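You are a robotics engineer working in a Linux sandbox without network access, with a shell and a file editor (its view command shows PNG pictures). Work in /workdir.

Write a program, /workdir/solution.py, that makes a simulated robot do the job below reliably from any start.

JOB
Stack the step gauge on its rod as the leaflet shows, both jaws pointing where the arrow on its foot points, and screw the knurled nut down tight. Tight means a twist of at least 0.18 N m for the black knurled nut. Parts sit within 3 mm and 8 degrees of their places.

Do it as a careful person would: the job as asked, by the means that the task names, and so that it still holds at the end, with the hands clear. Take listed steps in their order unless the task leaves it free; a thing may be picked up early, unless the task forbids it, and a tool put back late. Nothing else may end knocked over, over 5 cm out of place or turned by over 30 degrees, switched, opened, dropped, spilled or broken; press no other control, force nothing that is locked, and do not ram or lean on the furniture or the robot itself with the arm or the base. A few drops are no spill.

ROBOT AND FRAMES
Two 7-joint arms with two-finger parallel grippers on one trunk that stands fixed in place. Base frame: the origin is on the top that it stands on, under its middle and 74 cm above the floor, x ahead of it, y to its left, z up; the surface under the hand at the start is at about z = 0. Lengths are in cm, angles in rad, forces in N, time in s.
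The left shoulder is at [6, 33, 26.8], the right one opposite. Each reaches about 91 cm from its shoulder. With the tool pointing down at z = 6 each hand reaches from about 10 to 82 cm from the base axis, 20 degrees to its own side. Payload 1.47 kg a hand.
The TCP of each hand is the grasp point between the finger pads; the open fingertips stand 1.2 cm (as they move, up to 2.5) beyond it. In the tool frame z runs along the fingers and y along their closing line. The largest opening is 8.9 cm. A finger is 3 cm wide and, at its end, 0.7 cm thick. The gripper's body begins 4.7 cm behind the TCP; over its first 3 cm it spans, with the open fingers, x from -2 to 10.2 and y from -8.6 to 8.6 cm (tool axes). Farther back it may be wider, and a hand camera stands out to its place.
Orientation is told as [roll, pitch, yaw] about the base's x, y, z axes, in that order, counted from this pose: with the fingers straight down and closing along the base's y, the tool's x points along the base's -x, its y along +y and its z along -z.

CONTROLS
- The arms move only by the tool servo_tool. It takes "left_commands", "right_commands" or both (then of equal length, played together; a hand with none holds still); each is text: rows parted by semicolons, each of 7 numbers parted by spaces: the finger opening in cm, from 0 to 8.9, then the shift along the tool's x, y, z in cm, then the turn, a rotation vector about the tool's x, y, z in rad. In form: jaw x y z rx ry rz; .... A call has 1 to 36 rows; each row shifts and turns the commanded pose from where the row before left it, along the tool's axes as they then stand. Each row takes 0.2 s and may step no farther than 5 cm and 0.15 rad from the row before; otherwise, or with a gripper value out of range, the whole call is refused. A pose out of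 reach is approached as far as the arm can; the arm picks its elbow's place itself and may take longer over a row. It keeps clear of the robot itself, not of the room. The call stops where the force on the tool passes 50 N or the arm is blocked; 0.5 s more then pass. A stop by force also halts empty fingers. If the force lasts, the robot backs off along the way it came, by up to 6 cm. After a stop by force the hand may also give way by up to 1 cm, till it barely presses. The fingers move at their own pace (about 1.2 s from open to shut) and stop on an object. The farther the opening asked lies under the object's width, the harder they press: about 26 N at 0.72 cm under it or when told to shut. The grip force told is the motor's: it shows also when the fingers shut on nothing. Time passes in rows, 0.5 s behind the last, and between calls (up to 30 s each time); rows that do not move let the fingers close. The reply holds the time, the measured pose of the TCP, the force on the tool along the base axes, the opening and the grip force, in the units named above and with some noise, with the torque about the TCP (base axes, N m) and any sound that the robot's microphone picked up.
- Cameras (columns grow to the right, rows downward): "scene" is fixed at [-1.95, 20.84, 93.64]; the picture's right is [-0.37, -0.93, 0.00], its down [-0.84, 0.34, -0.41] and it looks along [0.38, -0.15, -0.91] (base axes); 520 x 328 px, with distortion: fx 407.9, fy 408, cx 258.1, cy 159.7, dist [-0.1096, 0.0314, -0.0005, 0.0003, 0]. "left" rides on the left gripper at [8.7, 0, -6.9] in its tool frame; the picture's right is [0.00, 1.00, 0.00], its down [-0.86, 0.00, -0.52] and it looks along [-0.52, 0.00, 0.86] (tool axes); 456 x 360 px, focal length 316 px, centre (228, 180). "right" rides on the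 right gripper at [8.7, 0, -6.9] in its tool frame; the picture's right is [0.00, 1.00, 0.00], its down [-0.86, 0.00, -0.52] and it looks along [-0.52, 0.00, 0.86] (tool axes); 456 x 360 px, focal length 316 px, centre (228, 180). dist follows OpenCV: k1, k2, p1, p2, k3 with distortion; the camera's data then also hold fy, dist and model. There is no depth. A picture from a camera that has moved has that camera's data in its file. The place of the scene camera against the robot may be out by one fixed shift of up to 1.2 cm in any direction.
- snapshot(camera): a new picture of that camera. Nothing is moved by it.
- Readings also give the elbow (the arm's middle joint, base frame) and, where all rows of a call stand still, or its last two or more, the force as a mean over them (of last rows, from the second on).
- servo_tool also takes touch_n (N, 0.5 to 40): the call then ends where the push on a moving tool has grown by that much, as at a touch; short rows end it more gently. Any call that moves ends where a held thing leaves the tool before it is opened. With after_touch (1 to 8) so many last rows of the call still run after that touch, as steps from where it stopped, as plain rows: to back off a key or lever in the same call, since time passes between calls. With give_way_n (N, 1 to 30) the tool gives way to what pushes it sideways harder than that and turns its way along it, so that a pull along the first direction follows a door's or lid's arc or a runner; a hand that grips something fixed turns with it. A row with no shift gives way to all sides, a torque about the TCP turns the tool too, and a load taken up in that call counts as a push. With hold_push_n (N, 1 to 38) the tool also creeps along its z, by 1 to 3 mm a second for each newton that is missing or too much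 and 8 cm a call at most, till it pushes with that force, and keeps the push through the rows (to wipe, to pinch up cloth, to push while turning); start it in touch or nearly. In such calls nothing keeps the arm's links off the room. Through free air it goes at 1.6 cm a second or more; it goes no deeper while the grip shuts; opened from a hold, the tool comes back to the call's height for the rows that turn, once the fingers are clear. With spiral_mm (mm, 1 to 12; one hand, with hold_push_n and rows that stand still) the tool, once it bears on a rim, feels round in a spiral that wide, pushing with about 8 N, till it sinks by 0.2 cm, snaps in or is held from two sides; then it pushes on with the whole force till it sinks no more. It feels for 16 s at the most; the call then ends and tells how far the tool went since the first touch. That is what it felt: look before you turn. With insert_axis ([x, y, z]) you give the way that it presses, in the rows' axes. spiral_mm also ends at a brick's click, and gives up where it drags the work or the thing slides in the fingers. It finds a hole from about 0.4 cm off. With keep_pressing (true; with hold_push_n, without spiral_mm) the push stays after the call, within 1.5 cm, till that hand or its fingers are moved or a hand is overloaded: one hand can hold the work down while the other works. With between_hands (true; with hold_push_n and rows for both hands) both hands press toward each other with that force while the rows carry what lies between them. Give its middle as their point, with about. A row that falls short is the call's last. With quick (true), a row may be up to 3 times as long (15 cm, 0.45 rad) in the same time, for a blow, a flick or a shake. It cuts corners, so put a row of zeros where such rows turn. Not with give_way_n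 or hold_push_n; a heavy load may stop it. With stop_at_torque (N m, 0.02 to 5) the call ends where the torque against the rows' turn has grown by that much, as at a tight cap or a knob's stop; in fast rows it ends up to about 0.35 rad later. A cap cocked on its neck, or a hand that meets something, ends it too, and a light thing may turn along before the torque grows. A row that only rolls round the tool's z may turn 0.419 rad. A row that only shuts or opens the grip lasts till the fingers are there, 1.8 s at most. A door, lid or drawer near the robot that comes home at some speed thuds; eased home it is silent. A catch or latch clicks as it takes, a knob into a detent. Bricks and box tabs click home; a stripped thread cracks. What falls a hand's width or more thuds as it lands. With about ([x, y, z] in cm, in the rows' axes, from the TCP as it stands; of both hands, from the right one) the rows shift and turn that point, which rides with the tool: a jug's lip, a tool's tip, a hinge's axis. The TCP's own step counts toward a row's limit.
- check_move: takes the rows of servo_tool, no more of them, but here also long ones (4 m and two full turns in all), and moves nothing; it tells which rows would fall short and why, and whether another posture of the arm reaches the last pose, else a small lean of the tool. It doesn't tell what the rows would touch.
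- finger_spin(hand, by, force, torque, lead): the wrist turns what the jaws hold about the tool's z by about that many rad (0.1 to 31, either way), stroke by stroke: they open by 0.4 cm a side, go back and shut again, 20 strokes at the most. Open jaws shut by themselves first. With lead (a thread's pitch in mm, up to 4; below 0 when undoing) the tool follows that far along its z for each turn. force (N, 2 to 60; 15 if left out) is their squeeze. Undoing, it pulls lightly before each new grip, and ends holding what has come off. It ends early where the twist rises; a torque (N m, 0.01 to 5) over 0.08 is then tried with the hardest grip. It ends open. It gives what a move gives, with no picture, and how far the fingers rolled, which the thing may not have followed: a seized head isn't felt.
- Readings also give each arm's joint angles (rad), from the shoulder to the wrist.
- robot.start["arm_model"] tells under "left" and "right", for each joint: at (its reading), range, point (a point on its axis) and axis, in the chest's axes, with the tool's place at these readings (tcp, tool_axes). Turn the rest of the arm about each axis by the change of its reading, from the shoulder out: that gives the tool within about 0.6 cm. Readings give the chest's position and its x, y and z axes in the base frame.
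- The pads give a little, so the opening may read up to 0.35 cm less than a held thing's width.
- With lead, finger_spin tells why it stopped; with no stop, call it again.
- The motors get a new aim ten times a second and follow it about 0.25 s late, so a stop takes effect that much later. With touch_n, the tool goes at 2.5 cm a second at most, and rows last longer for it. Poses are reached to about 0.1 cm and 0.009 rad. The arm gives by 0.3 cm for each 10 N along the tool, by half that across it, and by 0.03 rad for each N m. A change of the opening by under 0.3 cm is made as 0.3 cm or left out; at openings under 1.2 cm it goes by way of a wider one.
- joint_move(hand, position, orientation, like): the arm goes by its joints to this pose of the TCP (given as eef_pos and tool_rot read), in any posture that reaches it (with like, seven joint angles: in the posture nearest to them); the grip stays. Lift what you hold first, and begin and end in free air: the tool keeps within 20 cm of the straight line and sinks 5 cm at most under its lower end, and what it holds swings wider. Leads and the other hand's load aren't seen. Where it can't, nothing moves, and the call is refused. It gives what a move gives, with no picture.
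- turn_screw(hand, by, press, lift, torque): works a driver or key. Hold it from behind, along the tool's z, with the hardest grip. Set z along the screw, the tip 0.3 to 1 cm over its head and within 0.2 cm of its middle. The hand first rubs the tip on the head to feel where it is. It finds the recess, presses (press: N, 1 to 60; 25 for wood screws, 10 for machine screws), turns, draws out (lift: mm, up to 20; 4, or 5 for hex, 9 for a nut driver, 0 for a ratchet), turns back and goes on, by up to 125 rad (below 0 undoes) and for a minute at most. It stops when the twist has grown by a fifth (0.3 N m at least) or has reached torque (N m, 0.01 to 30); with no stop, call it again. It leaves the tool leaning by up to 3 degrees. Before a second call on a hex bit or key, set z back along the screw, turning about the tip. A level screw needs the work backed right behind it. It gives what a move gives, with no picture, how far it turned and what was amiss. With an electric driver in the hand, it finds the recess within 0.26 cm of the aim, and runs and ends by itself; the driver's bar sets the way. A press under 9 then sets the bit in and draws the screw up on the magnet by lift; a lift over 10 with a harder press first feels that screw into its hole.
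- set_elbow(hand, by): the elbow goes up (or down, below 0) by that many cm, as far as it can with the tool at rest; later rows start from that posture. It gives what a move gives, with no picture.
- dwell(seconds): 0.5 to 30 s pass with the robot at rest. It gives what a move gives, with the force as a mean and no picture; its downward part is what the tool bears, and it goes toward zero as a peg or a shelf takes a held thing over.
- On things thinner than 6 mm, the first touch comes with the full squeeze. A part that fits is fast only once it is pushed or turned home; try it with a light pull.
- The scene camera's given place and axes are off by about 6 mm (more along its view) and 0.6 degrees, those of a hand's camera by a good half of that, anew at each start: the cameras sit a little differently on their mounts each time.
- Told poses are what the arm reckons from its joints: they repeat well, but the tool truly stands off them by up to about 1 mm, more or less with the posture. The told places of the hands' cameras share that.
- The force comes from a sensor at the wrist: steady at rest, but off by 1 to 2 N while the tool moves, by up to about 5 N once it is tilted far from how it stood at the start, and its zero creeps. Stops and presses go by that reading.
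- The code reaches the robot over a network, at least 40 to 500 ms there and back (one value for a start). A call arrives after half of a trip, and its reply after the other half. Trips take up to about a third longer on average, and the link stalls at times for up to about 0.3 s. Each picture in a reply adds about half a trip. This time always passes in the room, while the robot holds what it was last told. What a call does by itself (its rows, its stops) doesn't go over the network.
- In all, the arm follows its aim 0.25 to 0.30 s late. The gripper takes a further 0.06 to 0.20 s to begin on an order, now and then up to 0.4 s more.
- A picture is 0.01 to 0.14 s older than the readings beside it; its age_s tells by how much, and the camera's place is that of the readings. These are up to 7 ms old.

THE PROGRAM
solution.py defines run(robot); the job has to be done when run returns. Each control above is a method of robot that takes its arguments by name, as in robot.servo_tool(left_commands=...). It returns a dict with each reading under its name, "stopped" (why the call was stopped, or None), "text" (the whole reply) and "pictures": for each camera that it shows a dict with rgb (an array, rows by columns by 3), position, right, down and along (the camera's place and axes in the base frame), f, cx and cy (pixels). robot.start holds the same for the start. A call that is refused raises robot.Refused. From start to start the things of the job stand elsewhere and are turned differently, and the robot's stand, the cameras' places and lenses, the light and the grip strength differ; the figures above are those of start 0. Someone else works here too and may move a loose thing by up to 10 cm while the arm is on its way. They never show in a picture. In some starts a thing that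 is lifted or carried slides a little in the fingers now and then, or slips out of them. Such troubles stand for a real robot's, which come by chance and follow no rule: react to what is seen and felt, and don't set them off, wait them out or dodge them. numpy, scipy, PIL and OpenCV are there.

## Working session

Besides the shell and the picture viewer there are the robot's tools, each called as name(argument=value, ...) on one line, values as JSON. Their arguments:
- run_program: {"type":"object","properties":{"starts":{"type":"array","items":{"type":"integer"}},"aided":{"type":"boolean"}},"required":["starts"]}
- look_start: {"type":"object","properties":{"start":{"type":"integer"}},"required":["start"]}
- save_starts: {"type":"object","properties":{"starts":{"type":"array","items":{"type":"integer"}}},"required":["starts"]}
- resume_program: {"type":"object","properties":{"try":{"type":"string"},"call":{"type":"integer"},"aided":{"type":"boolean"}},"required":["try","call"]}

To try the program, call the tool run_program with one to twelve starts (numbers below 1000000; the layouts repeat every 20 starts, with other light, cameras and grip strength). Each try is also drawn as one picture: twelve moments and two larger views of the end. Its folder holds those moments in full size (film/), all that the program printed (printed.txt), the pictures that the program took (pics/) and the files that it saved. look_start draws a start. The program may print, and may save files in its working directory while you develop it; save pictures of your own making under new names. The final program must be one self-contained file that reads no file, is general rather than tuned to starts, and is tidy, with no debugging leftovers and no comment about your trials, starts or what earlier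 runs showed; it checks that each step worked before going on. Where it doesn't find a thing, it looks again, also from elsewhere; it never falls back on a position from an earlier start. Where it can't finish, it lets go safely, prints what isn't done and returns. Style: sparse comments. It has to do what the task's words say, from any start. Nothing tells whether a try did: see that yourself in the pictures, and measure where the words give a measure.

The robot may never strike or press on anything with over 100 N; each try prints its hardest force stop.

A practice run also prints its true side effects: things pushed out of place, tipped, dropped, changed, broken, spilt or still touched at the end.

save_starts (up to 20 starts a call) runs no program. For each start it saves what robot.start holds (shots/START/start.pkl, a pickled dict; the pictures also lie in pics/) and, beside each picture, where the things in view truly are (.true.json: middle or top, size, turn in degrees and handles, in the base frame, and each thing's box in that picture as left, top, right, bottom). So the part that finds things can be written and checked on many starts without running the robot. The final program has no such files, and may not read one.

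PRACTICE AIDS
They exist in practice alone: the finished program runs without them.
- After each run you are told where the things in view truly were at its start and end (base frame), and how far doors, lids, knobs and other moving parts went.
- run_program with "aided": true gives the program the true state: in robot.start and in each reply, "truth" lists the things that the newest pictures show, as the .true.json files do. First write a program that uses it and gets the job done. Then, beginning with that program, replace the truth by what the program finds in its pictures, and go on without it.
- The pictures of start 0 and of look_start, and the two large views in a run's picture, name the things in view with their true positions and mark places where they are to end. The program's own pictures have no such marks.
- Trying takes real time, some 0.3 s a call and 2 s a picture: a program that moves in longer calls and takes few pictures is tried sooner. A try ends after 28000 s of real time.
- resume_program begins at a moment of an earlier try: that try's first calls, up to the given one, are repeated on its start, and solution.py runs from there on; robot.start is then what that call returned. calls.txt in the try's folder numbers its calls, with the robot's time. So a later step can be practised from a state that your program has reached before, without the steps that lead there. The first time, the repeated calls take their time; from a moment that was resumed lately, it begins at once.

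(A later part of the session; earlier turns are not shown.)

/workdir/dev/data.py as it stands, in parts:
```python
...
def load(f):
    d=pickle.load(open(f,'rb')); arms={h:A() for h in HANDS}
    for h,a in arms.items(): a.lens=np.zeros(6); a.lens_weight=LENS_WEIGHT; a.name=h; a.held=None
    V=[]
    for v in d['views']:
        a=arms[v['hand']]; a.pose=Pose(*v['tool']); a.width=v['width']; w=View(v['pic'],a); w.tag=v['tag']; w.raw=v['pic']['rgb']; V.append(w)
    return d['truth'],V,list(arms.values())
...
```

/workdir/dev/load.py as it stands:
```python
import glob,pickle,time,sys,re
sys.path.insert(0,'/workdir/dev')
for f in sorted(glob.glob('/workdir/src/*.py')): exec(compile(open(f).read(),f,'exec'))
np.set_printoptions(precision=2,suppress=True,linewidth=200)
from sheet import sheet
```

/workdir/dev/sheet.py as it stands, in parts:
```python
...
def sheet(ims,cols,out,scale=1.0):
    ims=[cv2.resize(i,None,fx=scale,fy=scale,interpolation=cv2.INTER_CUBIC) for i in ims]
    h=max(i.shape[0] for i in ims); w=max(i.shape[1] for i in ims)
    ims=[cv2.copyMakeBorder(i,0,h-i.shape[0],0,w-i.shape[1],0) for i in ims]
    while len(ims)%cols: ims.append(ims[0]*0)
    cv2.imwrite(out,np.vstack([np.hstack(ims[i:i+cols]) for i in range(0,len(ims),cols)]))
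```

View /workdir/runs/031_start408/film.png

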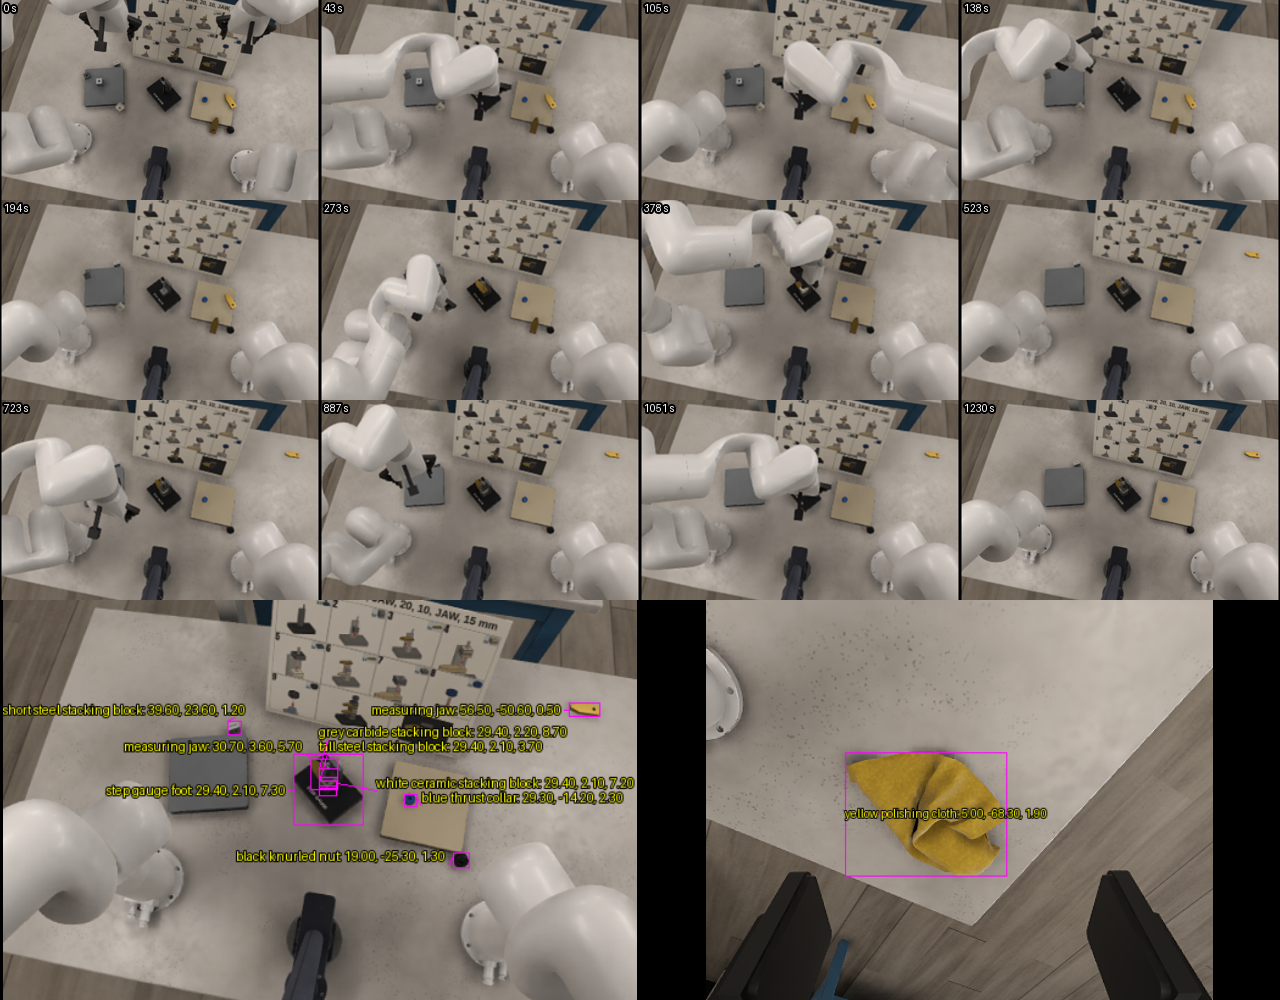

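```bash
cd /workdir && ls runs/031_start408 runs/031_start408/film && ls runs/031_start408/pics | wc -l && wc runs/031_start408/calls.txt && head -c 1200 runs/031_start408/calls.txt; cat dev/spy.py; cat dev/rng.sh; cat dev/rp.py
```

```text
runs/031_start408:
calls.txt
film
film.png
pics
printed.txt
solution.py

runs/031_start408/film:
00_0s.png
01_43s.png
02_105s.png
03_138s.png
04_194s.png
05_273s.png
06_378s.png
07_523s.png
08_723s.png
09_887s.png
10_1051s.png
11_1230s.png
356
  613  2452 13685 runs/031_start408/calls.txt
1 1.3 s servo_tool
2 2.8 s servo_tool
3 5.8 s joint_move
4 7.4 s joint_move
5 7.5 s snapshot
6 10.3 s joint_move
7 13.0 s joint_move
8 13.1 s snapshot
9 21.8 s joint_move
10 21.9 s snapshot
11 27.9 s joint_move
12 28.0 s snapshot
13 30.7 s joint_move
14 30.8 s snapshot
15 33.4 s joint_move
16 33.5 s snapshot
17 36.3 s joint_move
18 37.3 s joint_move
19 37.4 s snapshot
20 43.1 s joint_move
21 43.3 s snapshot
22 44.5 s joint_move
23 46.5 s joint_move
24 48.5 s joint_move
25 53.6 s joint_move
26 53.7 s snapshot
27 59.7 s joint_move
28 59.9 s snapshot
29 62.5 s joint_move
30 62.7 s snapshot
31 65.3 s joint_move
32 65.4 s snapshot
33 68.0 s joint_move
34 70.0 s joint_move
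35 70.2 s snapshot
36 73.7 s joint_move
37 73.8 s snapshot
38 104.8 s joint_move
39 107.0 s joint_move
40 109.1 s joint_move
41 112.0 s joint_move
42 113.4 s joint_move
43 113.5 s snapshot
44 115.9 s joint_move
45 116.0 s snapshot
46 121.1 s servo_tool
47 125.6 s joint_move
48 125.7 s snapshot
49 126.7 s servo_tool
50 130.4 s servo_tool
51 132.3 s servo_tool
52 132.4 s snapshot
53 134.4 s servo_tool
54 134.5 s snapshot
55 138.2 s joint_move
56 139.5 s joint_move
57 139.6 s snapshot
58 141.4 s servo_tool
59 141.6 s snapimport pickle as _pk, time as _tm, builtins as _bi, traceback as _tb
_logf=open('log.txt','w',buffering=1)
def _log(*a): _bi.print(*a,file=_logf)
np.set_printoptions(precision=2,suppress=True,linewidth=220,legacy='1.25')
_S={}
class Spy:
    def __init__(s,r): s.r=r; s.n=0; s.Refused=r.Refused; s.start=r.start; s.last=r.start; s.truth=r.start.get('truth'); _S['spy']=s
    def __getattr__(s,name):
        f=getattr(s.r,name)
        def g(**k):
            h=k.get('hand') or k.get('camera') or ('left' if 'left_commands' in k else 'right' if 'right_commands' in k else _S.get('h','right')); _S['h']=h
            try: r=f(**k)
            except s.r.Refused as e:
                _log('  REFUSED',name,h,e,{a:np.round(b,3).tolist() for a,b in k.items() if a in('position','like')},'from',s.last[h+'_joint angles']); raise
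            s.n+=1
            if name=='snapshot': _log('  #%d snapshot %s'%(s.n,h))
            elif 'time_s' in r:
                s.last=r
                _log('  #%d %.0fs %s %s'%(s.n,r['time_s'],name[:5],h[0]),r[h+'_eef_pos'],r[h+'_tool_rot'],'F',r[h+'_contact_force'],'T',r[h+'_ft_torque'],'w',r[h+'_grip_width'],r[h+'_grasp_force'],r['stopped'] or '',
                     {a:b for a,b in r.items() if not a.startswith(('left_','right_','chest','left joints','right joints')) and a not in('time_s','stopped','text','pictures','truth')} or '',
                     ('dq %.2f'%np.abs(np.array(k['like'])-r[h+'_joint angles']).max()) if 'like' in k else '')
            if r.get('truth'):
                names={t['name'] for t in r['truth']}
                s.truth=[t for t in (s.truth or []) if t['name'] not in names or ('jaw' in t['name'] and sum('jaw' in u['name'] for u in r['truth'])<2 and all(np.linalg.norm(np.subtract(t['centre'],u['centre']))>.05 for u in r['truth']))]+r['truth']
            return r
        return g
def _truth(kind,p):
    w={'30':'tall','20':'white','15':'short','10':'carbide'}.get(kind.name[:2],kind.name)
    c=[t for t in (_S['spy'].truth or []) if w in t['name']]
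    return min(c,key=lambda t:np.linalg.norm(p-t['centre'])) if c else None
def _cmp(tag,t,*more,frame=np.eye(3)):
    p=t.pose([0,0,7.3]) if t.kind is FOOT else t.middle
    g=_truth(t.kind,p)
    if g is None: return _log(tag,t.kind.name[:7],p,'t%.0f'%np.degrees(t.tilt) if t.kind is not FOOT else '','score %.1f %.2f'%(t.score,t.share),*more)
    _log(tag,t.kind.name[:7],'err',(p-g['centre'])@frame,('t%.1f/%.1f'%(np.degrees(t.tilt),g['tilt'])) if t.kind is not FOOT else 'yaw %.2f t%.1f'%((np.degrees(heading(t.pose.R[:,0]))-g['yaw']+180)%360-180,g['tilt']),'score %.1f %.2f'%(t.score,t.share),*more)
_vi=View.__init__
_vf=open('views.pkl','wb')
def _vi2(s,p,a):
    _vi(s,p,a); j=_S['job']
    _pk.dump(dict(n=_S['spy'].n,tool=(a.pose.p,a.pose.R),q=[b.q for b in j.rig.arms],width=a.width,lens=a.lens,held=a.held and a.held.name,span=a.span,grasp=a.grasp and (a.grasp.p,a.grasp.R),done=j.stacked,truth=_S['spy'].truth,things=[(t.kind.name,t.pose.p,t.pose.R) for t in j.things()]),_vf); _vf.flush()
_ji=Scene.__init__
def _ji2(s,r): _S['job']=s; _ji(s,r)
Scene.__init__=_ji2
View.__init__=_vi2
def _probe(rig,arm,job):
    _S['spy'].truth and rig.picture(arm)
    g=_truth(arm.held,arm.pose.p); f=_truth(FOOT,arm.pose.p)
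    if g: _log('probe F',arm.force,'T',arm.torque,'part-foot',np.subtract(g['centre'],f['centre'])-[0,0,-7.3]-job.foot.pose.R@(arm.held.middle),'tilt',g['tilt'],'foot',f['centre'],f['yaw'],f['tilt'])
def _world(job):
    st={k:v for k,v in _S['spy'].start.items() if k not in('pictures',)}
    if not _S.get('w'): _pk.dump(dict(start=st,things=[(t.kind.name,t.pose.p,t.pose.R) for t in job.things()]),open('world.pkl','wb'))
    _S['w']=1
#!/bin/bash
# rng.sh RUNPAT from to [grep -v pattern] [width]
awk -v a=$2 -v b=$3 '/^  #/{split($1,x,"#"); n=x[2]+0} n>=a&&n<=b' $(ls -d /workdir/runs/$1*)/log.txt | grep -v "${4:-XXXX}" | cut -c1-${5:-170}
exec(open('/workdir/dev/data.py').read())
import json,os
KN={k.name:k for k in (FOOT,BOARD,LEAFLET,BENCH,*STACK)}
class Run:
    def __init__(s,name):
        s.d=glob.glob('/workdir/runs/'+name+'*')[0]; s.log=open(s.d+'/log.txt').read()
        s.ns=[int(m) for m in re.findall(r'#(\d+) snapshot',s.log)]
        s.fs=[f for f in sorted(glob.glob(s.d+'/pics/*.png'),key=lambda f:int(f.split('/')[-1].split('_')[0])) if not f.split('/')[-1].startswith('000')]
        w=pickle.load(open(s.d+'/world.pkl','rb')) if os.path.exists(s.d+'/world.pkl') else dict(things=[],start=None)
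        s.start=w['start']; s.things=[Thing(KN[n],Pose(p,R)) for n,p,R in w['things']]; s.meta={}
        if os.path.exists(s.d+'/views.pkl'):
            f=open(s.d+'/views.pkl','rb')
            try:
                while 1: m=pickle.load(f); s.meta[m['n']]=m
            except EOFError: pass
        s.arms={h:A() for h in HANDS}
        for h,a in s.arms.items(): a.name=h; a.lens=np.zeros(6); a.lens_weight=LENS_WEIGHT
    def world(s,n): return [Thing(KN[k],Pose(p,R)) for k,p,R in s.meta[n]['things']]
    def view(s,n):
        f=s.fs[s.ns.index(n)]; j=json.load(open(f[:-3]+'json')); j['rgb']=cv2.imread(f)[...,::-1].copy()
        a=s.arms['left' if 'left' in f.split('/')[-1] else 'right']; m=s.meta.get(n)
        if m:
            a.pose=Pose(*m['tool']); a.width=m['width']; a.lens=m['lens']; a.held=m['held'] and KN[m['held']]; a.span=m['span']; a.grasp=m['grasp'] and Pose(*m['grasp'])
        else:
            a.pose=Pose(j['position'],np.array([j[k] for k in ('right','down','along')]).T)@Pose(CAMERA_AT,CAMERA_AXES).inverse(); a.width=8.87; a.held=None
        v=View(j,a); v.raw=j['rgb']; v.n=n
        v.truth=json.load(open(f[:-3]+'true.json'))['things'] if os.path.exists(f[:-3]+'true.json') else m and m['truth']
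        return v
class R_:
    class Refused(Exception): pass
def sim(run,n):
    """a Job at snapshot n whose moves are only computed"""
    r=R_(); r.start=run.start; job=Job(r); sc=job.scene; rig=job.rig; m=run.meta[n]; W=run.world(n)
    sc.fixtures=W[:5]; sc.foot=W[0]; sc.stacked=m['done']; sc.loose=W[5+m['done']:]; sc.stale=False
    for a,q in zip(rig.arms,m['q']): a.q=q; a.pose=a.aim=a.forward(q)[0]
    def jump(arm,goal,q): arm.pose=arm.aim=goal; arm.q=q; rig.parked.discard(arm)
    rig.jump=jump; rig.picture=lambda a:1
    return job,sc,rig
def last_snap(run,n): return max(k for k in run.meta if k<=n)
def _log(*a): pass
_cmp=lambda *a,**k:None
```

```bash
cd /workdir && awk '$2>378 && $2<540' runs/031_start408/calls.txt | tr '\n' ';' ; echo; ls runs/031_start408/pics | tr '\n' ' ' | cut -c1-3000; cat dev/sheet.py dev/pics.py
```

```text
241 378.5 s servo_tool;242 379.4 s servo_tool;243 380.3 s servo_tool;244 381.2 s servo_tool;245 382.0 s servo_tool;246 382.9 s servo_tool;247 383.8 s servo_tool;248 385.9 s servo_tool;249 387.8 s servo_tool;250 388.6 s servo_tool;251 389.5 s servo_tool;252 390.4 s servo_tool;253 391.3 s servo_tool;254 392.2 s servo_tool;255 393.0 s servo_tool;256 393.9 s servo_tool;257 395.6 s servo_tool;258 398.7 s servo_tool;259 398.8 s snapshot;260 400.6 s servo_tool;261 401.9 s joint_move;262 404.0 s joint_move;263 406.0 s joint_move;264 408.6 s joint_move;265 410.0 s joint_move;266 410.1 s snapshot;267 413.5 s joint_move;268 413.6 s snapshot;269 416.5 s servo_tool;270 419.9 s joint_move;271 420.0 s snapshot;272 421.0 s servo_tool;273 424.9 s servo_tool;274 426.2 s servo_tool;275 426.3 s snapshot;276 428.6 s servo_tool;277 428.7 s snapshot;278 430.6 s joint_move;279 432.6 s joint_move;280 433.9 s joint_move;281 434.0 s snapshot;282 437.0 s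 servo_tool;283 442.0 s servo_tool;284 443.1 s servo_tool;285 444.8 s servo_tool;286 446.6 s servo_tool;287 449.6 s joint_move;288 449.7 s snapshot;289 451.2 s joint_move;290 453.8 s joint_move;291 453.9 s snapshot;292 456.3 s servo_tool;293 457.7 s joint_move;294 462.4 s joint_move;295 462.6 s snapshot;296 463.6 s servo_tool;297 467.3 s servo_tool;298 469.1 s servo_tool;299 469.2 s snapshot;300 471.2 s servo_tool;301 471.3 s snapshot;302 473.1 s joint_move;303 473.9 s servo_tool;304 475.8 s servo_tool;305 476.7 s joint_move;306 481.6 s joint_move;307 481.7 s snapshot;308 484.6 s joint_move;309 487.3 s joint_move;310 487.4 s snapshot;311 495.6 s joint_move;312 495.7 s snapshot;313 501.7 s joint_move;314 501.8 s snapshot;315 504.5 s joint_move;316 504.6 s snapshot;317 507.2 s joint_move;318 507.3 s snapshot;319 510.1 s joint_move;320 511.1 s joint_move;321 511.2 s snapshot;322 516.9 s joint_move;323 517.0 s snapshot;324 518.2 s joint_move;325 520.4 s joint_move;326 522.5 s joint_move;327 527.6 s joint_move;328 527.7 s snapshot;329 533.7 s joint_move;330 533.8 s snapshot;331 536.5 s joint_move;332 536.6 s snapshot;333 539.3 s joint_move;334 539.4 s snapshot;
000_left.json 000_left.png 000_right.json 000_right.png 000_scene.json 000_scene.png 006_right.json 006_right.png 010_left.json 010_left.png 013_left.json 013_left.png 016_left.json 016_left.png 018_left.json 018_left.png 021_left.json 021_left.png 024_left.json 024_left.png 027_left.json 027_left.png 034_right.json 034_right.png 037_right.json 037_right.png 039_right.json 039_right.png 042_right.json 042_right.png 045_right.json 045_right.png 048_right.json 048_right.png 056_left.json 056_left.png 058_left.json 058_left.png 062_left.json 062_left.png 067_left.json 067_left.png 069_left.json 069_left.png 073_left.json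 073_left.png 075_left.json 075_left.png 107_left.json 107_left.png 115_right.json 115_right.png 117_right.json 117_right.png 126_left.json 126_left.png 131_left.json 131_left.png 133_left.json 133_left.png 137_left.json 137_left.png 140_left.json 140_left.png 179_left.json 179_left.png 194_left.json 194_left.png 197_left.json 197_left.png 201_left.json 201_left.png 205_left.json 205_left.png 207_left.json 207_left.png 211_left.json 211_left.png 213_left.json 213_left.png 245_left.json 245_left.png 250_left.json 250_left.png 252_left.json 252_left.png 255_left.json 255_left.png 260_left.json 260_left.png 262_left.json 262_left.png 266_left.json 266_left.png 268_left.json 268_left.png 297_left.json 297_left.png 304_right.json 304_right.png 306_right.json 306_right.png 310_right.json 310_right.png 314_right.json 314_right.png 316_right.json 316_right.png 320_right.json 320_right.png 328_right.json 328_right.png 331_right.json 331_right.png 335_right.json 335_right.png 340_right.json 340_right.png 342_right.json 342_right.png 348_right.json 348_right.png 351_left.json 351_left.png 354_left.json 354_left.png 356_left.json 356_left.png 358_left.json 358_left.png 360_left.json 360_left.png 363_left.json 363_left.png 365_left.json 365_left.png 371_right.json 371_right.png 373_right.json 373_right.png 375_right.json 375_right.png 377_right.json 377_right.png 380_right.json 380_right.png 382_right.json 382_right.png 386_right.json 386_right.png 389_left.json 389_left.png 391_left.json 391_left.png 393_left.json 393_left.png 395_left.json 395_left.png 397_left.json 397_left.png 401_left.json 401_left.png 403_left.json 403_left.png 408_right.json 408_right.png 410_right.json 410_right.png 412_right.json 412_right.png 414_right.json 414_right.png 418_right.json 418_right.png 420_right.json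 420_right.png 423_right.json 423_right.png 426_left.json 426_left.png 428_left.json 428_left.png 431_left.json 431_left.png 433_left.json 433_left.png 435_left.json 435_left.png 438_left.json 438_left.png 440_left.json 440_left.png 445_right.json 445_right.png 447_right.json 447_right.png 450_right.json 450_right.png 452_right.json 452_right.png 455_right.json 455_right.png 457_right.json 457_right.png 462_left.json 462_left.png 464_left.json 464_left.png 466_left.json 466_left.png 469_left.json 469_left.png 473_right.json 473_right.png 475_right.json 475_righ
import sys,pickle,cv2,numpy as np
def sheet(ims,cols,out,scale=1.0):
    ims=[cv2.resize(i,None,fx=scale,fy=scale,interpolation=cv2.INTER_CUBIC) for i in ims]
    h=max(i.shape[0] for i in ims); w=max(i.shape[1] for i in ims)
    ims=[cv2.copyMakeBorder(i,0,h-i.shape[0],0,w-i.shape[1],0) for i in ims]
    while len(ims)%cols: ims.append(ims[0]*0)
    cv2.imwrite(out,np.vstack([np.hstack(ims[i:i+cols]) for i in range(0,len(ims),cols)]))
import cv2,glob,sys,re
sys.path.insert(0,'/workdir/dev')
from sheet import sheet
d=sys.argv[1]; d=d if '/' in d else glob.glob('/workdir/runs/'+d+'*')[0]
ns=[int(m) for m in re.findall(r'#(\d+) snapshot',open(d+'/log.txt').read())]
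fs=[f for f in sorted(glob.glob(d+'/pics/*.png'),key=lambda f:int(f.split('/')[-1].split('_')[0])) if not f.split('/')[-1].startswith('000')]
want=[int(a) for a in sys.argv[2:]]
ims=[cv2.putText(cv2.imread(fs[ns.index(n)]),str(n),(5,20),0,.7,(0,0,255),2) for n in want]
sheet(ims,min(3,len(ims)),'/workdir/v/a.png',1.3 if len(ims)>2 else 1.8)
```

```bash
cd /workdir && cat > /tmp/p.py <<'E'
import cv2,sys,json
sys.path.insert(0,'/workdir/dev')
from sheet import sheet
d='runs/031_start408/pics/'
names=['304_right','310_right','316_right','320_right','328_right','331_right','335_right','340_right','342_right']
for n in names:
    j=json.load(open(d+n+'.json')); print(n,j['position'],j['along'])
sheet([cv2.putText(cv2.imread(d+n+'.png'),n,(5,20),0,.7,(0,0,255),2) for n in names],3,'v/a.png',1.0)
E
python3 /tmp/p.py
```

```text
304_right [14.36, -18.98, 17.9] [0.318, 0.0023, -0.9481]
310_right [16.17, -18.61, 19.93] [-0.0588, 0.0131, -0.9982]
316_right [16.14, -18.63, 20.04] [-0.0589, 0.0123, -0.9982]
320_right [43.93, -33.66, 20.05] [-0.0593, 0.1419, -0.9881]
328_right [51.38, -30.44, 16.54] [-0.3786, -0.3268, -0.8659]
331_right [39.46, -29.47, 16.54] [0.3241, -0.3787, -0.8669]
335_right [49.07, -45.32, 15.56] [-0.2078, 0.4777, -0.8536]
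340_right [49.13, -45.34, 9.61] [-0.2073, 0.4772, -0.854]
342_right [49.11, -45.3, 15.68] [-0.2115, 0.4746, -0.8544]
```

View /workdir/v/a.png

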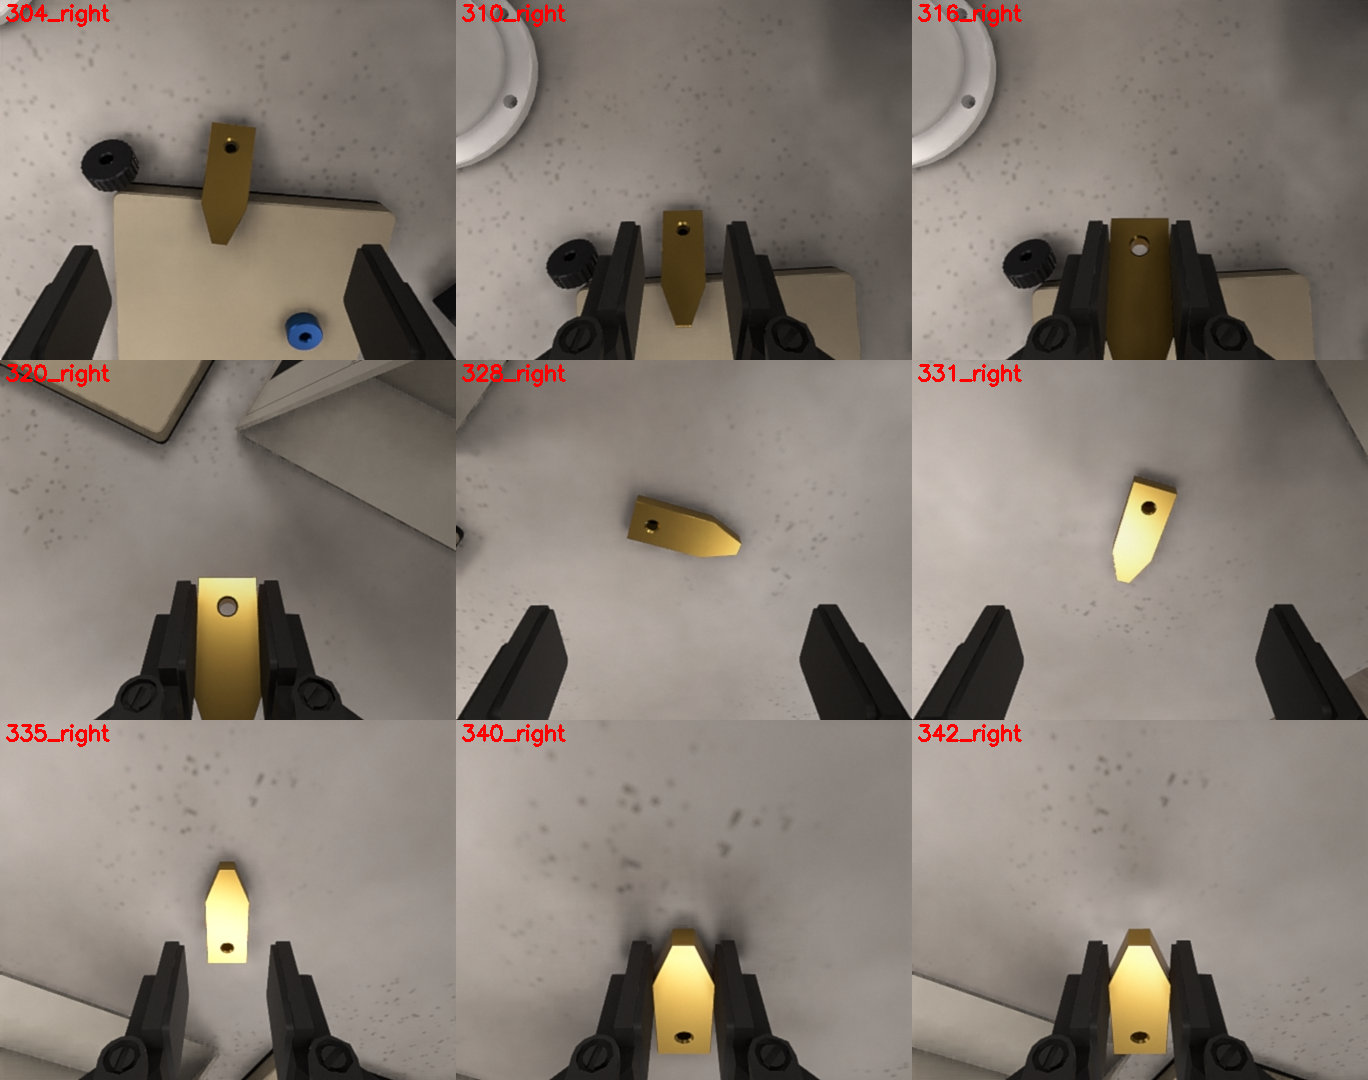

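```bash
cd /workdir && cat dev/data.py | head -30; cat > /tmp/p.py <<'E'
import cv2,sys,json,glob,numpy as np
sys.path.insert(0,'/workdir/dev')
from sheet import sheet
d='runs/031_start408/pics/'
ims=[]
for f in sorted(glob.glob(d+'*.json')):
    n=int(f.split('/')[-1][:3])
    if n<343: continue
    j=json.load(open(f)); q=np.array([j[k] for k in('right','down','along')])@(np.array([56.5,-50.6,.5])-j['position'])
    uv=q[:2]/q[2]*j['f']+[j['cx'],j['cy']]
    if q[2]>0 and -10<uv[0]<466 and -10<uv[1]<370:
        print(n,f[-10:],j['position'],uv.round(),q[2].round())
        ims.append(cv2.putText(cv2.imread(f[:-4]+'png'),str(n),(5,20),0,.7,(0,0,255),2))
sheet(ims[:9],3,'v/a.png',1.0)
E
python3 /tmp/p.py
```

```text
exec(open('/workdir/dev/load.py').read())
class A: regrasp=Arm.regrasp; take_over=Arm.take_over
def load(f):
    d=pickle.load(open(f,'rb')); arms={h:A() for h in HANDS}
    for h,a in arms.items(): a.lens=np.zeros(6); a.lens_weight=LENS_WEIGHT; a.name=h; a.held=None
    V=[]
    for v in d['views']:
        a=arms[v['hand']]; a.pose=Pose(*v['tool']); a.width=v['width']; w=View(v['pic'],a); w.tag=v['tag']; w.raw=v['pic']['rgb']; V.append(w)
    return d['truth'],V,list(arms.values())
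def draw(view,things,cover=Boxes(),sc=2,crop=None,r=30):
    im=cv2.resize(view.raw[:,:,::-1],None,fx=sc,fy=sc,interpolation=cv2.INTER_CUBIC)
    for t in things:
        for u in view.visible(t,cover)[1]: cv2.circle(im,tuple(np.round((u+.5)*sc-.5).astype(int)),1,(0,0,255),-1)
    if crop is not None:
        u=(view.project(crop)+.5)*sc; im=cv2.getRectSubPix(im,(2*r*sc,2*r*sc),(float(u[0]),float(u[1])))
    return im[::-1,::-1].copy()
FILES=sorted(glob.glob('/workdir/runs/00[56]*/data.pkl'))
FIX=pickle.load(open('/workdir/dev/fix.pkl','rb')) if glob.glob('/workdir/dev/fix.pkl') else {}
def scene(f):
    T,V,arms=load(f)
    for a,l in zip(arms,FIX[f]['lens']): a.lens=l
    K={k.name:k for k in (FOOT,BOARD,LEAFLET)}
    return T,V,[Thing(K[n],Pose(p,R)) for n,p,R in FIX[f]['things']]
def kind_of(t):
    for w,k in (('tall',TALL),('white',WHITE),('short',SHORT),('carbide',CARBIDE),('jaw',JAW),('collar',COLLAR),('nut',NUT)):
        if w in t['name']: return k
348 right.json [23.16, -16.09, 50.85] [ 33. 303.] 56.0
363 _left.json [28.78, 16.89, 26.87] [358. 369.] 63.0
375 right.json [31.0, -4.46, 32.08] [463. 351.] 45.0
380 right.json [28.77, 16.83, 26.89] [356. 369.] 63.0
386 right.json [23.21, -15.95, 50.83] [ 34. 304.] 56.0
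401 _left.json [28.92, 17.02, 26.87] [357. 369.] 63.0
412 right.json [30.98, -4.39, 32.06] [463. 349.] 45.0
418 right.json [28.86, 17.11, 26.85] [357. 369.] 63.0
423 right.json [23.22, -15.93, 50.85] [ 34. 304.] 56.0
450 right.json [30.89, -3.98, 32.01] [461. 353.] 46.0
455 right.json [28.8, 17.14, 26.89] [359. 369.] 63.0
479 right.json [16.6, -34.95, 36.16] [450. 354.] 42.0
495 right.json [25.98, -9.82, 33.86] [ 24. 340.] 47.0
497 right.json [27.48, -49.47, 33.91] [103. 247.] 40.0
499 right.json [32.72, -29.24, 33.85] [303. 283.] 43.0
516 right.json [23.22, -15.98, 50.86] [ 35. 304.] 56.0
542 right.json [31.05, -4.47, 32.1] [464. 348.] 45.0
547 right.json [28.83, 16.88, 26.92] [356. 369.] 63.0
553 right.json [23.2, -16.06, 50.91] [ 33. 305.] 56.0
567 _left.json [28.87, 16.91, 26.9] [359. 369.] 63.0
579 right.json [30.97, -4.38, 32.07] [463. 349.] 45.0
584 right.json [28.84, 16.86, 26.98] [358. 369.] 63.0
589 right.json [23.23, -15.98, 50.89] [ 32. 305.] 56.0
603 _left.json [28.84, 16.91, 26.93] [359. 369.] 63.0
615 right.json [31.06, -4.4, 32.09] [465. 350.] 45.0
620 right.json [28.79, 16.99, 26.94] [357. 368.] 63.0
644 right.json [16.6, -35.0, 36.14] [450. 354.] 42.0
660 right.json [25.99, -9.78, 33.86] [ 24. 340.] 47.0
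662 right.json [27.43, -49.51, 33.9] [103. 248.] 40.0
664 right.json [32.78, -29.24, 33.94] [302. 283.] 43.0
```

View /workdir/v/a.png

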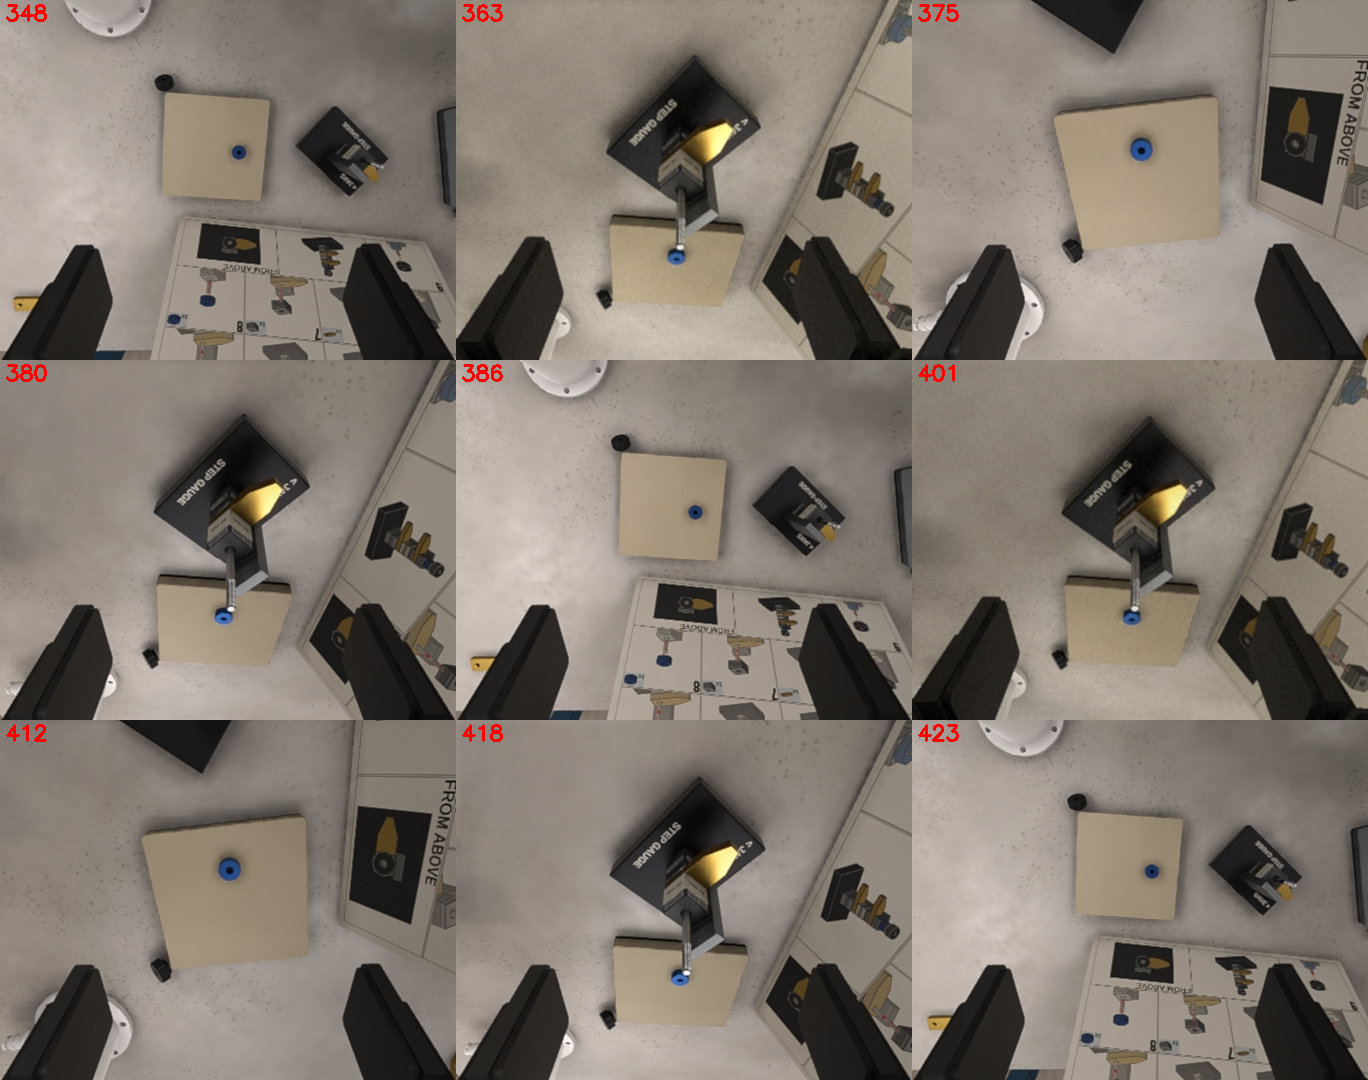

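```bash
cd /workdir && cat > /tmp/p.py <<'E'
import cv2,sys,json,glob,numpy as np
sys.path.insert(0,'/workdir/dev')
from sheet import sheet
d='runs/031_start408/pics/'
ims=[]
for f in sorted(glob.glob(d+'*.json')):
    n=int(f.split('/')[-1][:3])
    if not 472<n<516: continue
    j=json.load(open(f)); print(n,j['position'],np.round(np.array(j['position'])-np.array(j['along'])*j['position'][2]/j['along'][2]))
    ims.append(cv2.putText(cv2.imread(f[:-4]+'png'),str(n),(5,20),0,.7,(0,0,255),2))
sheet(ims[:16],4,'v/a.png',0.8)
E
python3 /tmp/p.py
```

```text
473 [22.38, -28.44, 33.84] [ 20. -13.   0.]
475 [5.51, -15.98, 33.85] [ 21. -14.   0.]
477 [12.18, -41.89, 36.11] [ 20. -42.   0.]
479 [16.6, -34.95, 36.16] [ 20. -42.   0.]
482 [27.46, 49.56, 33.83] [40. 42.  0.]
485 [32.84, 29.24, 33.86] [40. 42.  0.]
487 [36.24, 28.09, 33.88] [40. 13.  0.]
489 [25.91, 9.77, 33.8] [40. 14.  0.]
493 [36.18, -28.1, 33.85] [ 40. -13.   0.]
495 [25.98, -9.82, 33.86] [ 40. -14.   0.]
497 [27.48, -49.47, 33.91] [ 40. -42.   0.]
499 [32.72, -29.24, 33.85] [ 40. -42.   0.]
504 [9.35, -48.54, 16.53] [  6. -57.   0.]
509 [13.75, -63.76, 19.96] [  5. -56.   0.]
```

View /workdir/v/a.png

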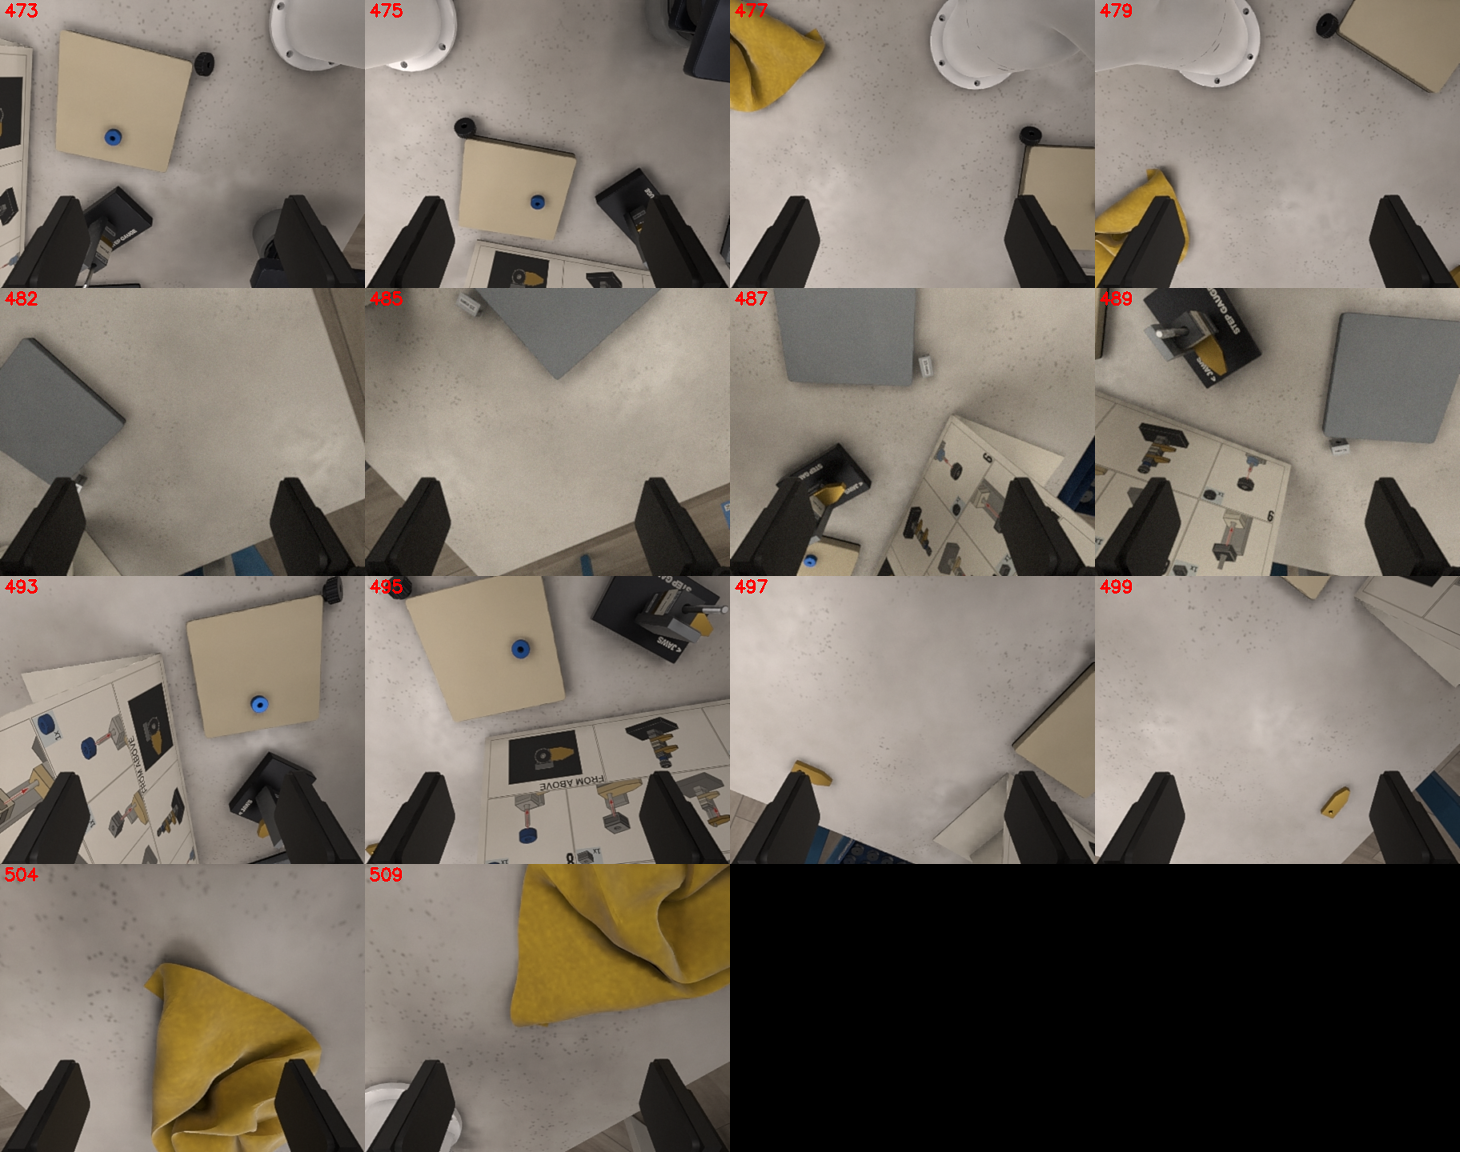

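```bash
cd /workdir && cat dev/load.py; cat dev/t_parts.py; cat src/22_find.py | sed -n 60,90p; ls runs | grep -c . ; ls runs/*/log.txt | sed 's/_start.*//' | sort | uniq -c; grep -l "everywhere\|survey True" runs/*/log.txt | head -30; grep -n "#D" src/*.py | cut -c1-200
```

```text
import glob,pickle,time,sys,re
sys.path.insert(0,'/workdir/dev')
for f in sorted(glob.glob('/workdir/src/*.py')): exec(compile(open(f).read(),f,'exec'))
np.set_printoptions(precision=2,suppress=True,linewidth=200)
from sheet import sheet
exec(open('/workdir/dev/data.py').read())
for f in FILES[int(sys.argv[1])::2]:
    T,V,th=scene(f); W=[v for v in V if v.tag in('over','side')]
    t0=time.time(); P=find_parts(STACK,W,th); dt=time.time()-t0
    print(f[-12:-9],'found',len(P),'%.1fs'%dt)
    for p in P:
        c=[(i,t) for i,t in enumerate(T) if kind_of(t) is p.kind]
        if not c: print(f[-12:-9],p.kind.name[:8],'no truth',p.middle,'%.1f'%p.score); continue
        i,t=min(c,key=lambda c:np.linalg.norm(p.middle-c[1]['centre']))
        tt=t['tilt'] if p.kind is NUT else min(t['tilt'],180-t['tilt'])
        C=[v for v in V if v.tag=='part%d'%i]; oth=th+[q for q in P if q is not p]; spot=np.r_[p.middle[:2],1.8]
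        o=read_spot(spot,[JAW] if p.kind is JAW else set(STACK)-{JAW},best_views(C+W,spot,oth),oth); q=o[p.kind]; riv=sorted([g for g in o.values() if g is not q],key=lambda g:-g.score)[:1]
        bad=lambda p:np.linalg.norm(p.middle-t['centre'])>.3 or abs(np.degrees(p.tilt)-tt)>8
        print(f[-12:-9],'%-8s'%p.kind.name[:8],'t%3d'%tt,'%3d'%np.degrees(p.tilt),p.middle-t['centre'],'%.1f'%p.score,'BAD'*int(bad(p)),'|','%3d'%np.degrees(q.tilt),'F'*(q.ways is FREE),q.middle-t['centre'],'%.1f %.2f'%(q.score,q.share),'BAD'*int(bad(q)),*['%s %.1f'%(g.kind.name[:8],g.score)+' CLOSE'*int(g.score>q.score-1.5) for g in riv])
    boards = []
    for signed in (-np.array(scores), np.array(scores)):
        i, j = np.unravel_index(signed.argmax(), signed.shape)
        boards.append(Thing(BOARD, Pose(grid[j] * [1, 1, 0], turn(Z * yaws[i]))))
        boards[-1].score = signed[i, j]
    return boards


def unexplained(views, things, grid):
    """For points over the table: how many edges and how much brass no known thing accounts for."""
    boards = [t for t in things if t.kind is BOARD]
    bulk = solids([t for t in things if t.kind is not BOARD]).grown(0.25) + BASES
    total, count = np.zeros((2, len(grid))), np.zeros(len(grid))
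    for view in views:
        maps, blind = view.edges.copy(), view.silhouette(bulk + view.fingers.grown(0.2) + view.held.grown(0.3))
        for board, side in itertools.product(boards, range(4)):
            face = board.pose @ Pose(R=turn(Z * side * np.pi / 2))
            band = view.silhouette(Boxes.spanning([7.6, 8.4, -8.3, 8.3, 0, BOARD_TOP]).at(face))
            ends = view.project(face([[8, -8, 1], [8, 8, 1]]))
            k = bin_of((ends[1] - ends[0])[::-1] * [-1, 1])
            maps[(k + np.arange(-1, 2)) % BINS] *= ~band
        scale = view.scale(grid.mean(0))
        dense = np.array([cv2.GaussianBlur(m ** 2 * ~blind, (0, 0), 0.9 * scale) for m in maps])
        dense = np.sqrt(dense * np.roll(dense, BINS // 2, 0)).sum(0) * scale
        brass = np.float32(12) * ((view.tone[..., 1] > view.table[1] + 7) & ~blind)
        uv = view.project(grid)
        seen = view.shows(grid) & (sample(blind.astype(np.float32), uv) < 0.5)
        total += np.array([sample(dense, uv), sample(cv2.GaussianBlur(brass, (0, 0), 1.3 * scale), uv)]) * seen
        count += seen
    return total / (count + 0.5)

123
     12 runs/006
      1 runs/007
      1 runs/008
      4 runs/009
      6 runs/011
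      1 runs/012
      6 runs/013
      8 runs/014
      1 runs/015
      2 runs/016
     12 runs/017
     12 runs/018
      1 runs/021
     11 runs/022
     12 runs/029
     12 runs/030
      1 runs/x022
src/50_job.py:84:            _log('fixtures', [round(t.score, 1) for t in (foot, leaflet, *boards)])  #D
src/50_job.py:110:        _log('foot share %.2f' % share)  #D
src/50_job.py:117:        _log('lens', [a.lens[:3] for a in self.rig.arms]); _cmp('survey', self.foot); _world(self)  #D
src/50_job.py:118:        for t in self.loose: _cmp('survey', t)  #D
src/50_job.py:148:        _cmp('inspect', best, len(views), {k.name[:5]: round(t.score, 1) for k, t in readings.items()})  #D
src/50_job.py:182:        _cmp('taken', best, len(arm.looks.edges), frame=view.tool.R)  #D
src/50_job.py:190:        _log('DBG', 'still %.2f' % still)  #D
src/50_job.py:196:            _log('DBG', 'moved %.2f %.2f' % (self.fit_held(arm.looks, view, grasp, FIXED, ()).share, moved.share))  #D
src/50_job.py:199:                _log('SLID')  #D
src/50_job.py:205:            _log('SLID afresh')  #D
src/50_job.py:206:        _cmp('held', Thing(arm.held, view.tool @ arm.grasp), frame=view.tool.R)  #D
src/50_job.py:214:        _cmp('foot1', now, now.share, frame=view.tool.R)  #D
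src/50_job.py:221:        _cmp('foot', self.foot, frame=view.tool.R)  #D
src/50_job.py:229:        _log('sits', STACK[index].name, '%.2f %.1f share %.2f' % (shift, np.degrees(angle), share), thing.pose.p - seat.p)  #D
src/50_job.py:267:        _cmp('hover', again, '%.1f %.2f' % evidence(glimpse, [view], hiders(others)), glimpse.pose.p - again.pose.p)  #D
src/50_job.py:324:            _log('seated %.2f' % probe.reached, probe.shift); _probe(rig, arm, scene)  #D
src/50_job.py:327:        arm.held or _log('NOTE slipped at the rod')  #D
src/50_job.py:331:            _log('NOTE regrip')  #D
src/50_job.py:359:                _log('pick', part.name, target.arm.name, 'lean %.0f' % np.degrees(pitch(target.tool.R)), grip.p, grip.width, grip.span)  #D
src/50_job.py:365:                _log('drag', target.arm.name, 'lean %.0f' % np.degrees(pitch(target.tool.R)), thing.middle, shift)  #D
src/50_job.py:373:                _log('place', target.mounts, 'lean %.0f' % np.degrees(pitch(target.tool.R)), target.tool.p)  #D
src/50_job.py:407:                _log('TROUBLE', trouble)  #D
src/50_job.py:462:                _log('TROUBLE', trouble)  #D
src/50_job.py:513:            _log('  feel %.2f %.2f' % (height, self.reached), force, self.shift)  #D
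src/50_job.py:529:            _log('search', offset)  #D
src/50_job.py:544:            _log('down %.1f' % height, free, self.arm.force - self.zero, self.shift)  #D
src/50_job.py:552:    robot = Spy(robot)  #D
src/50_job.py:564:        _log('NOTE', trouble)  #D
src/50_job.py:566:    _log('END', job.scene.stacked, _tm.process_time())  #D
```

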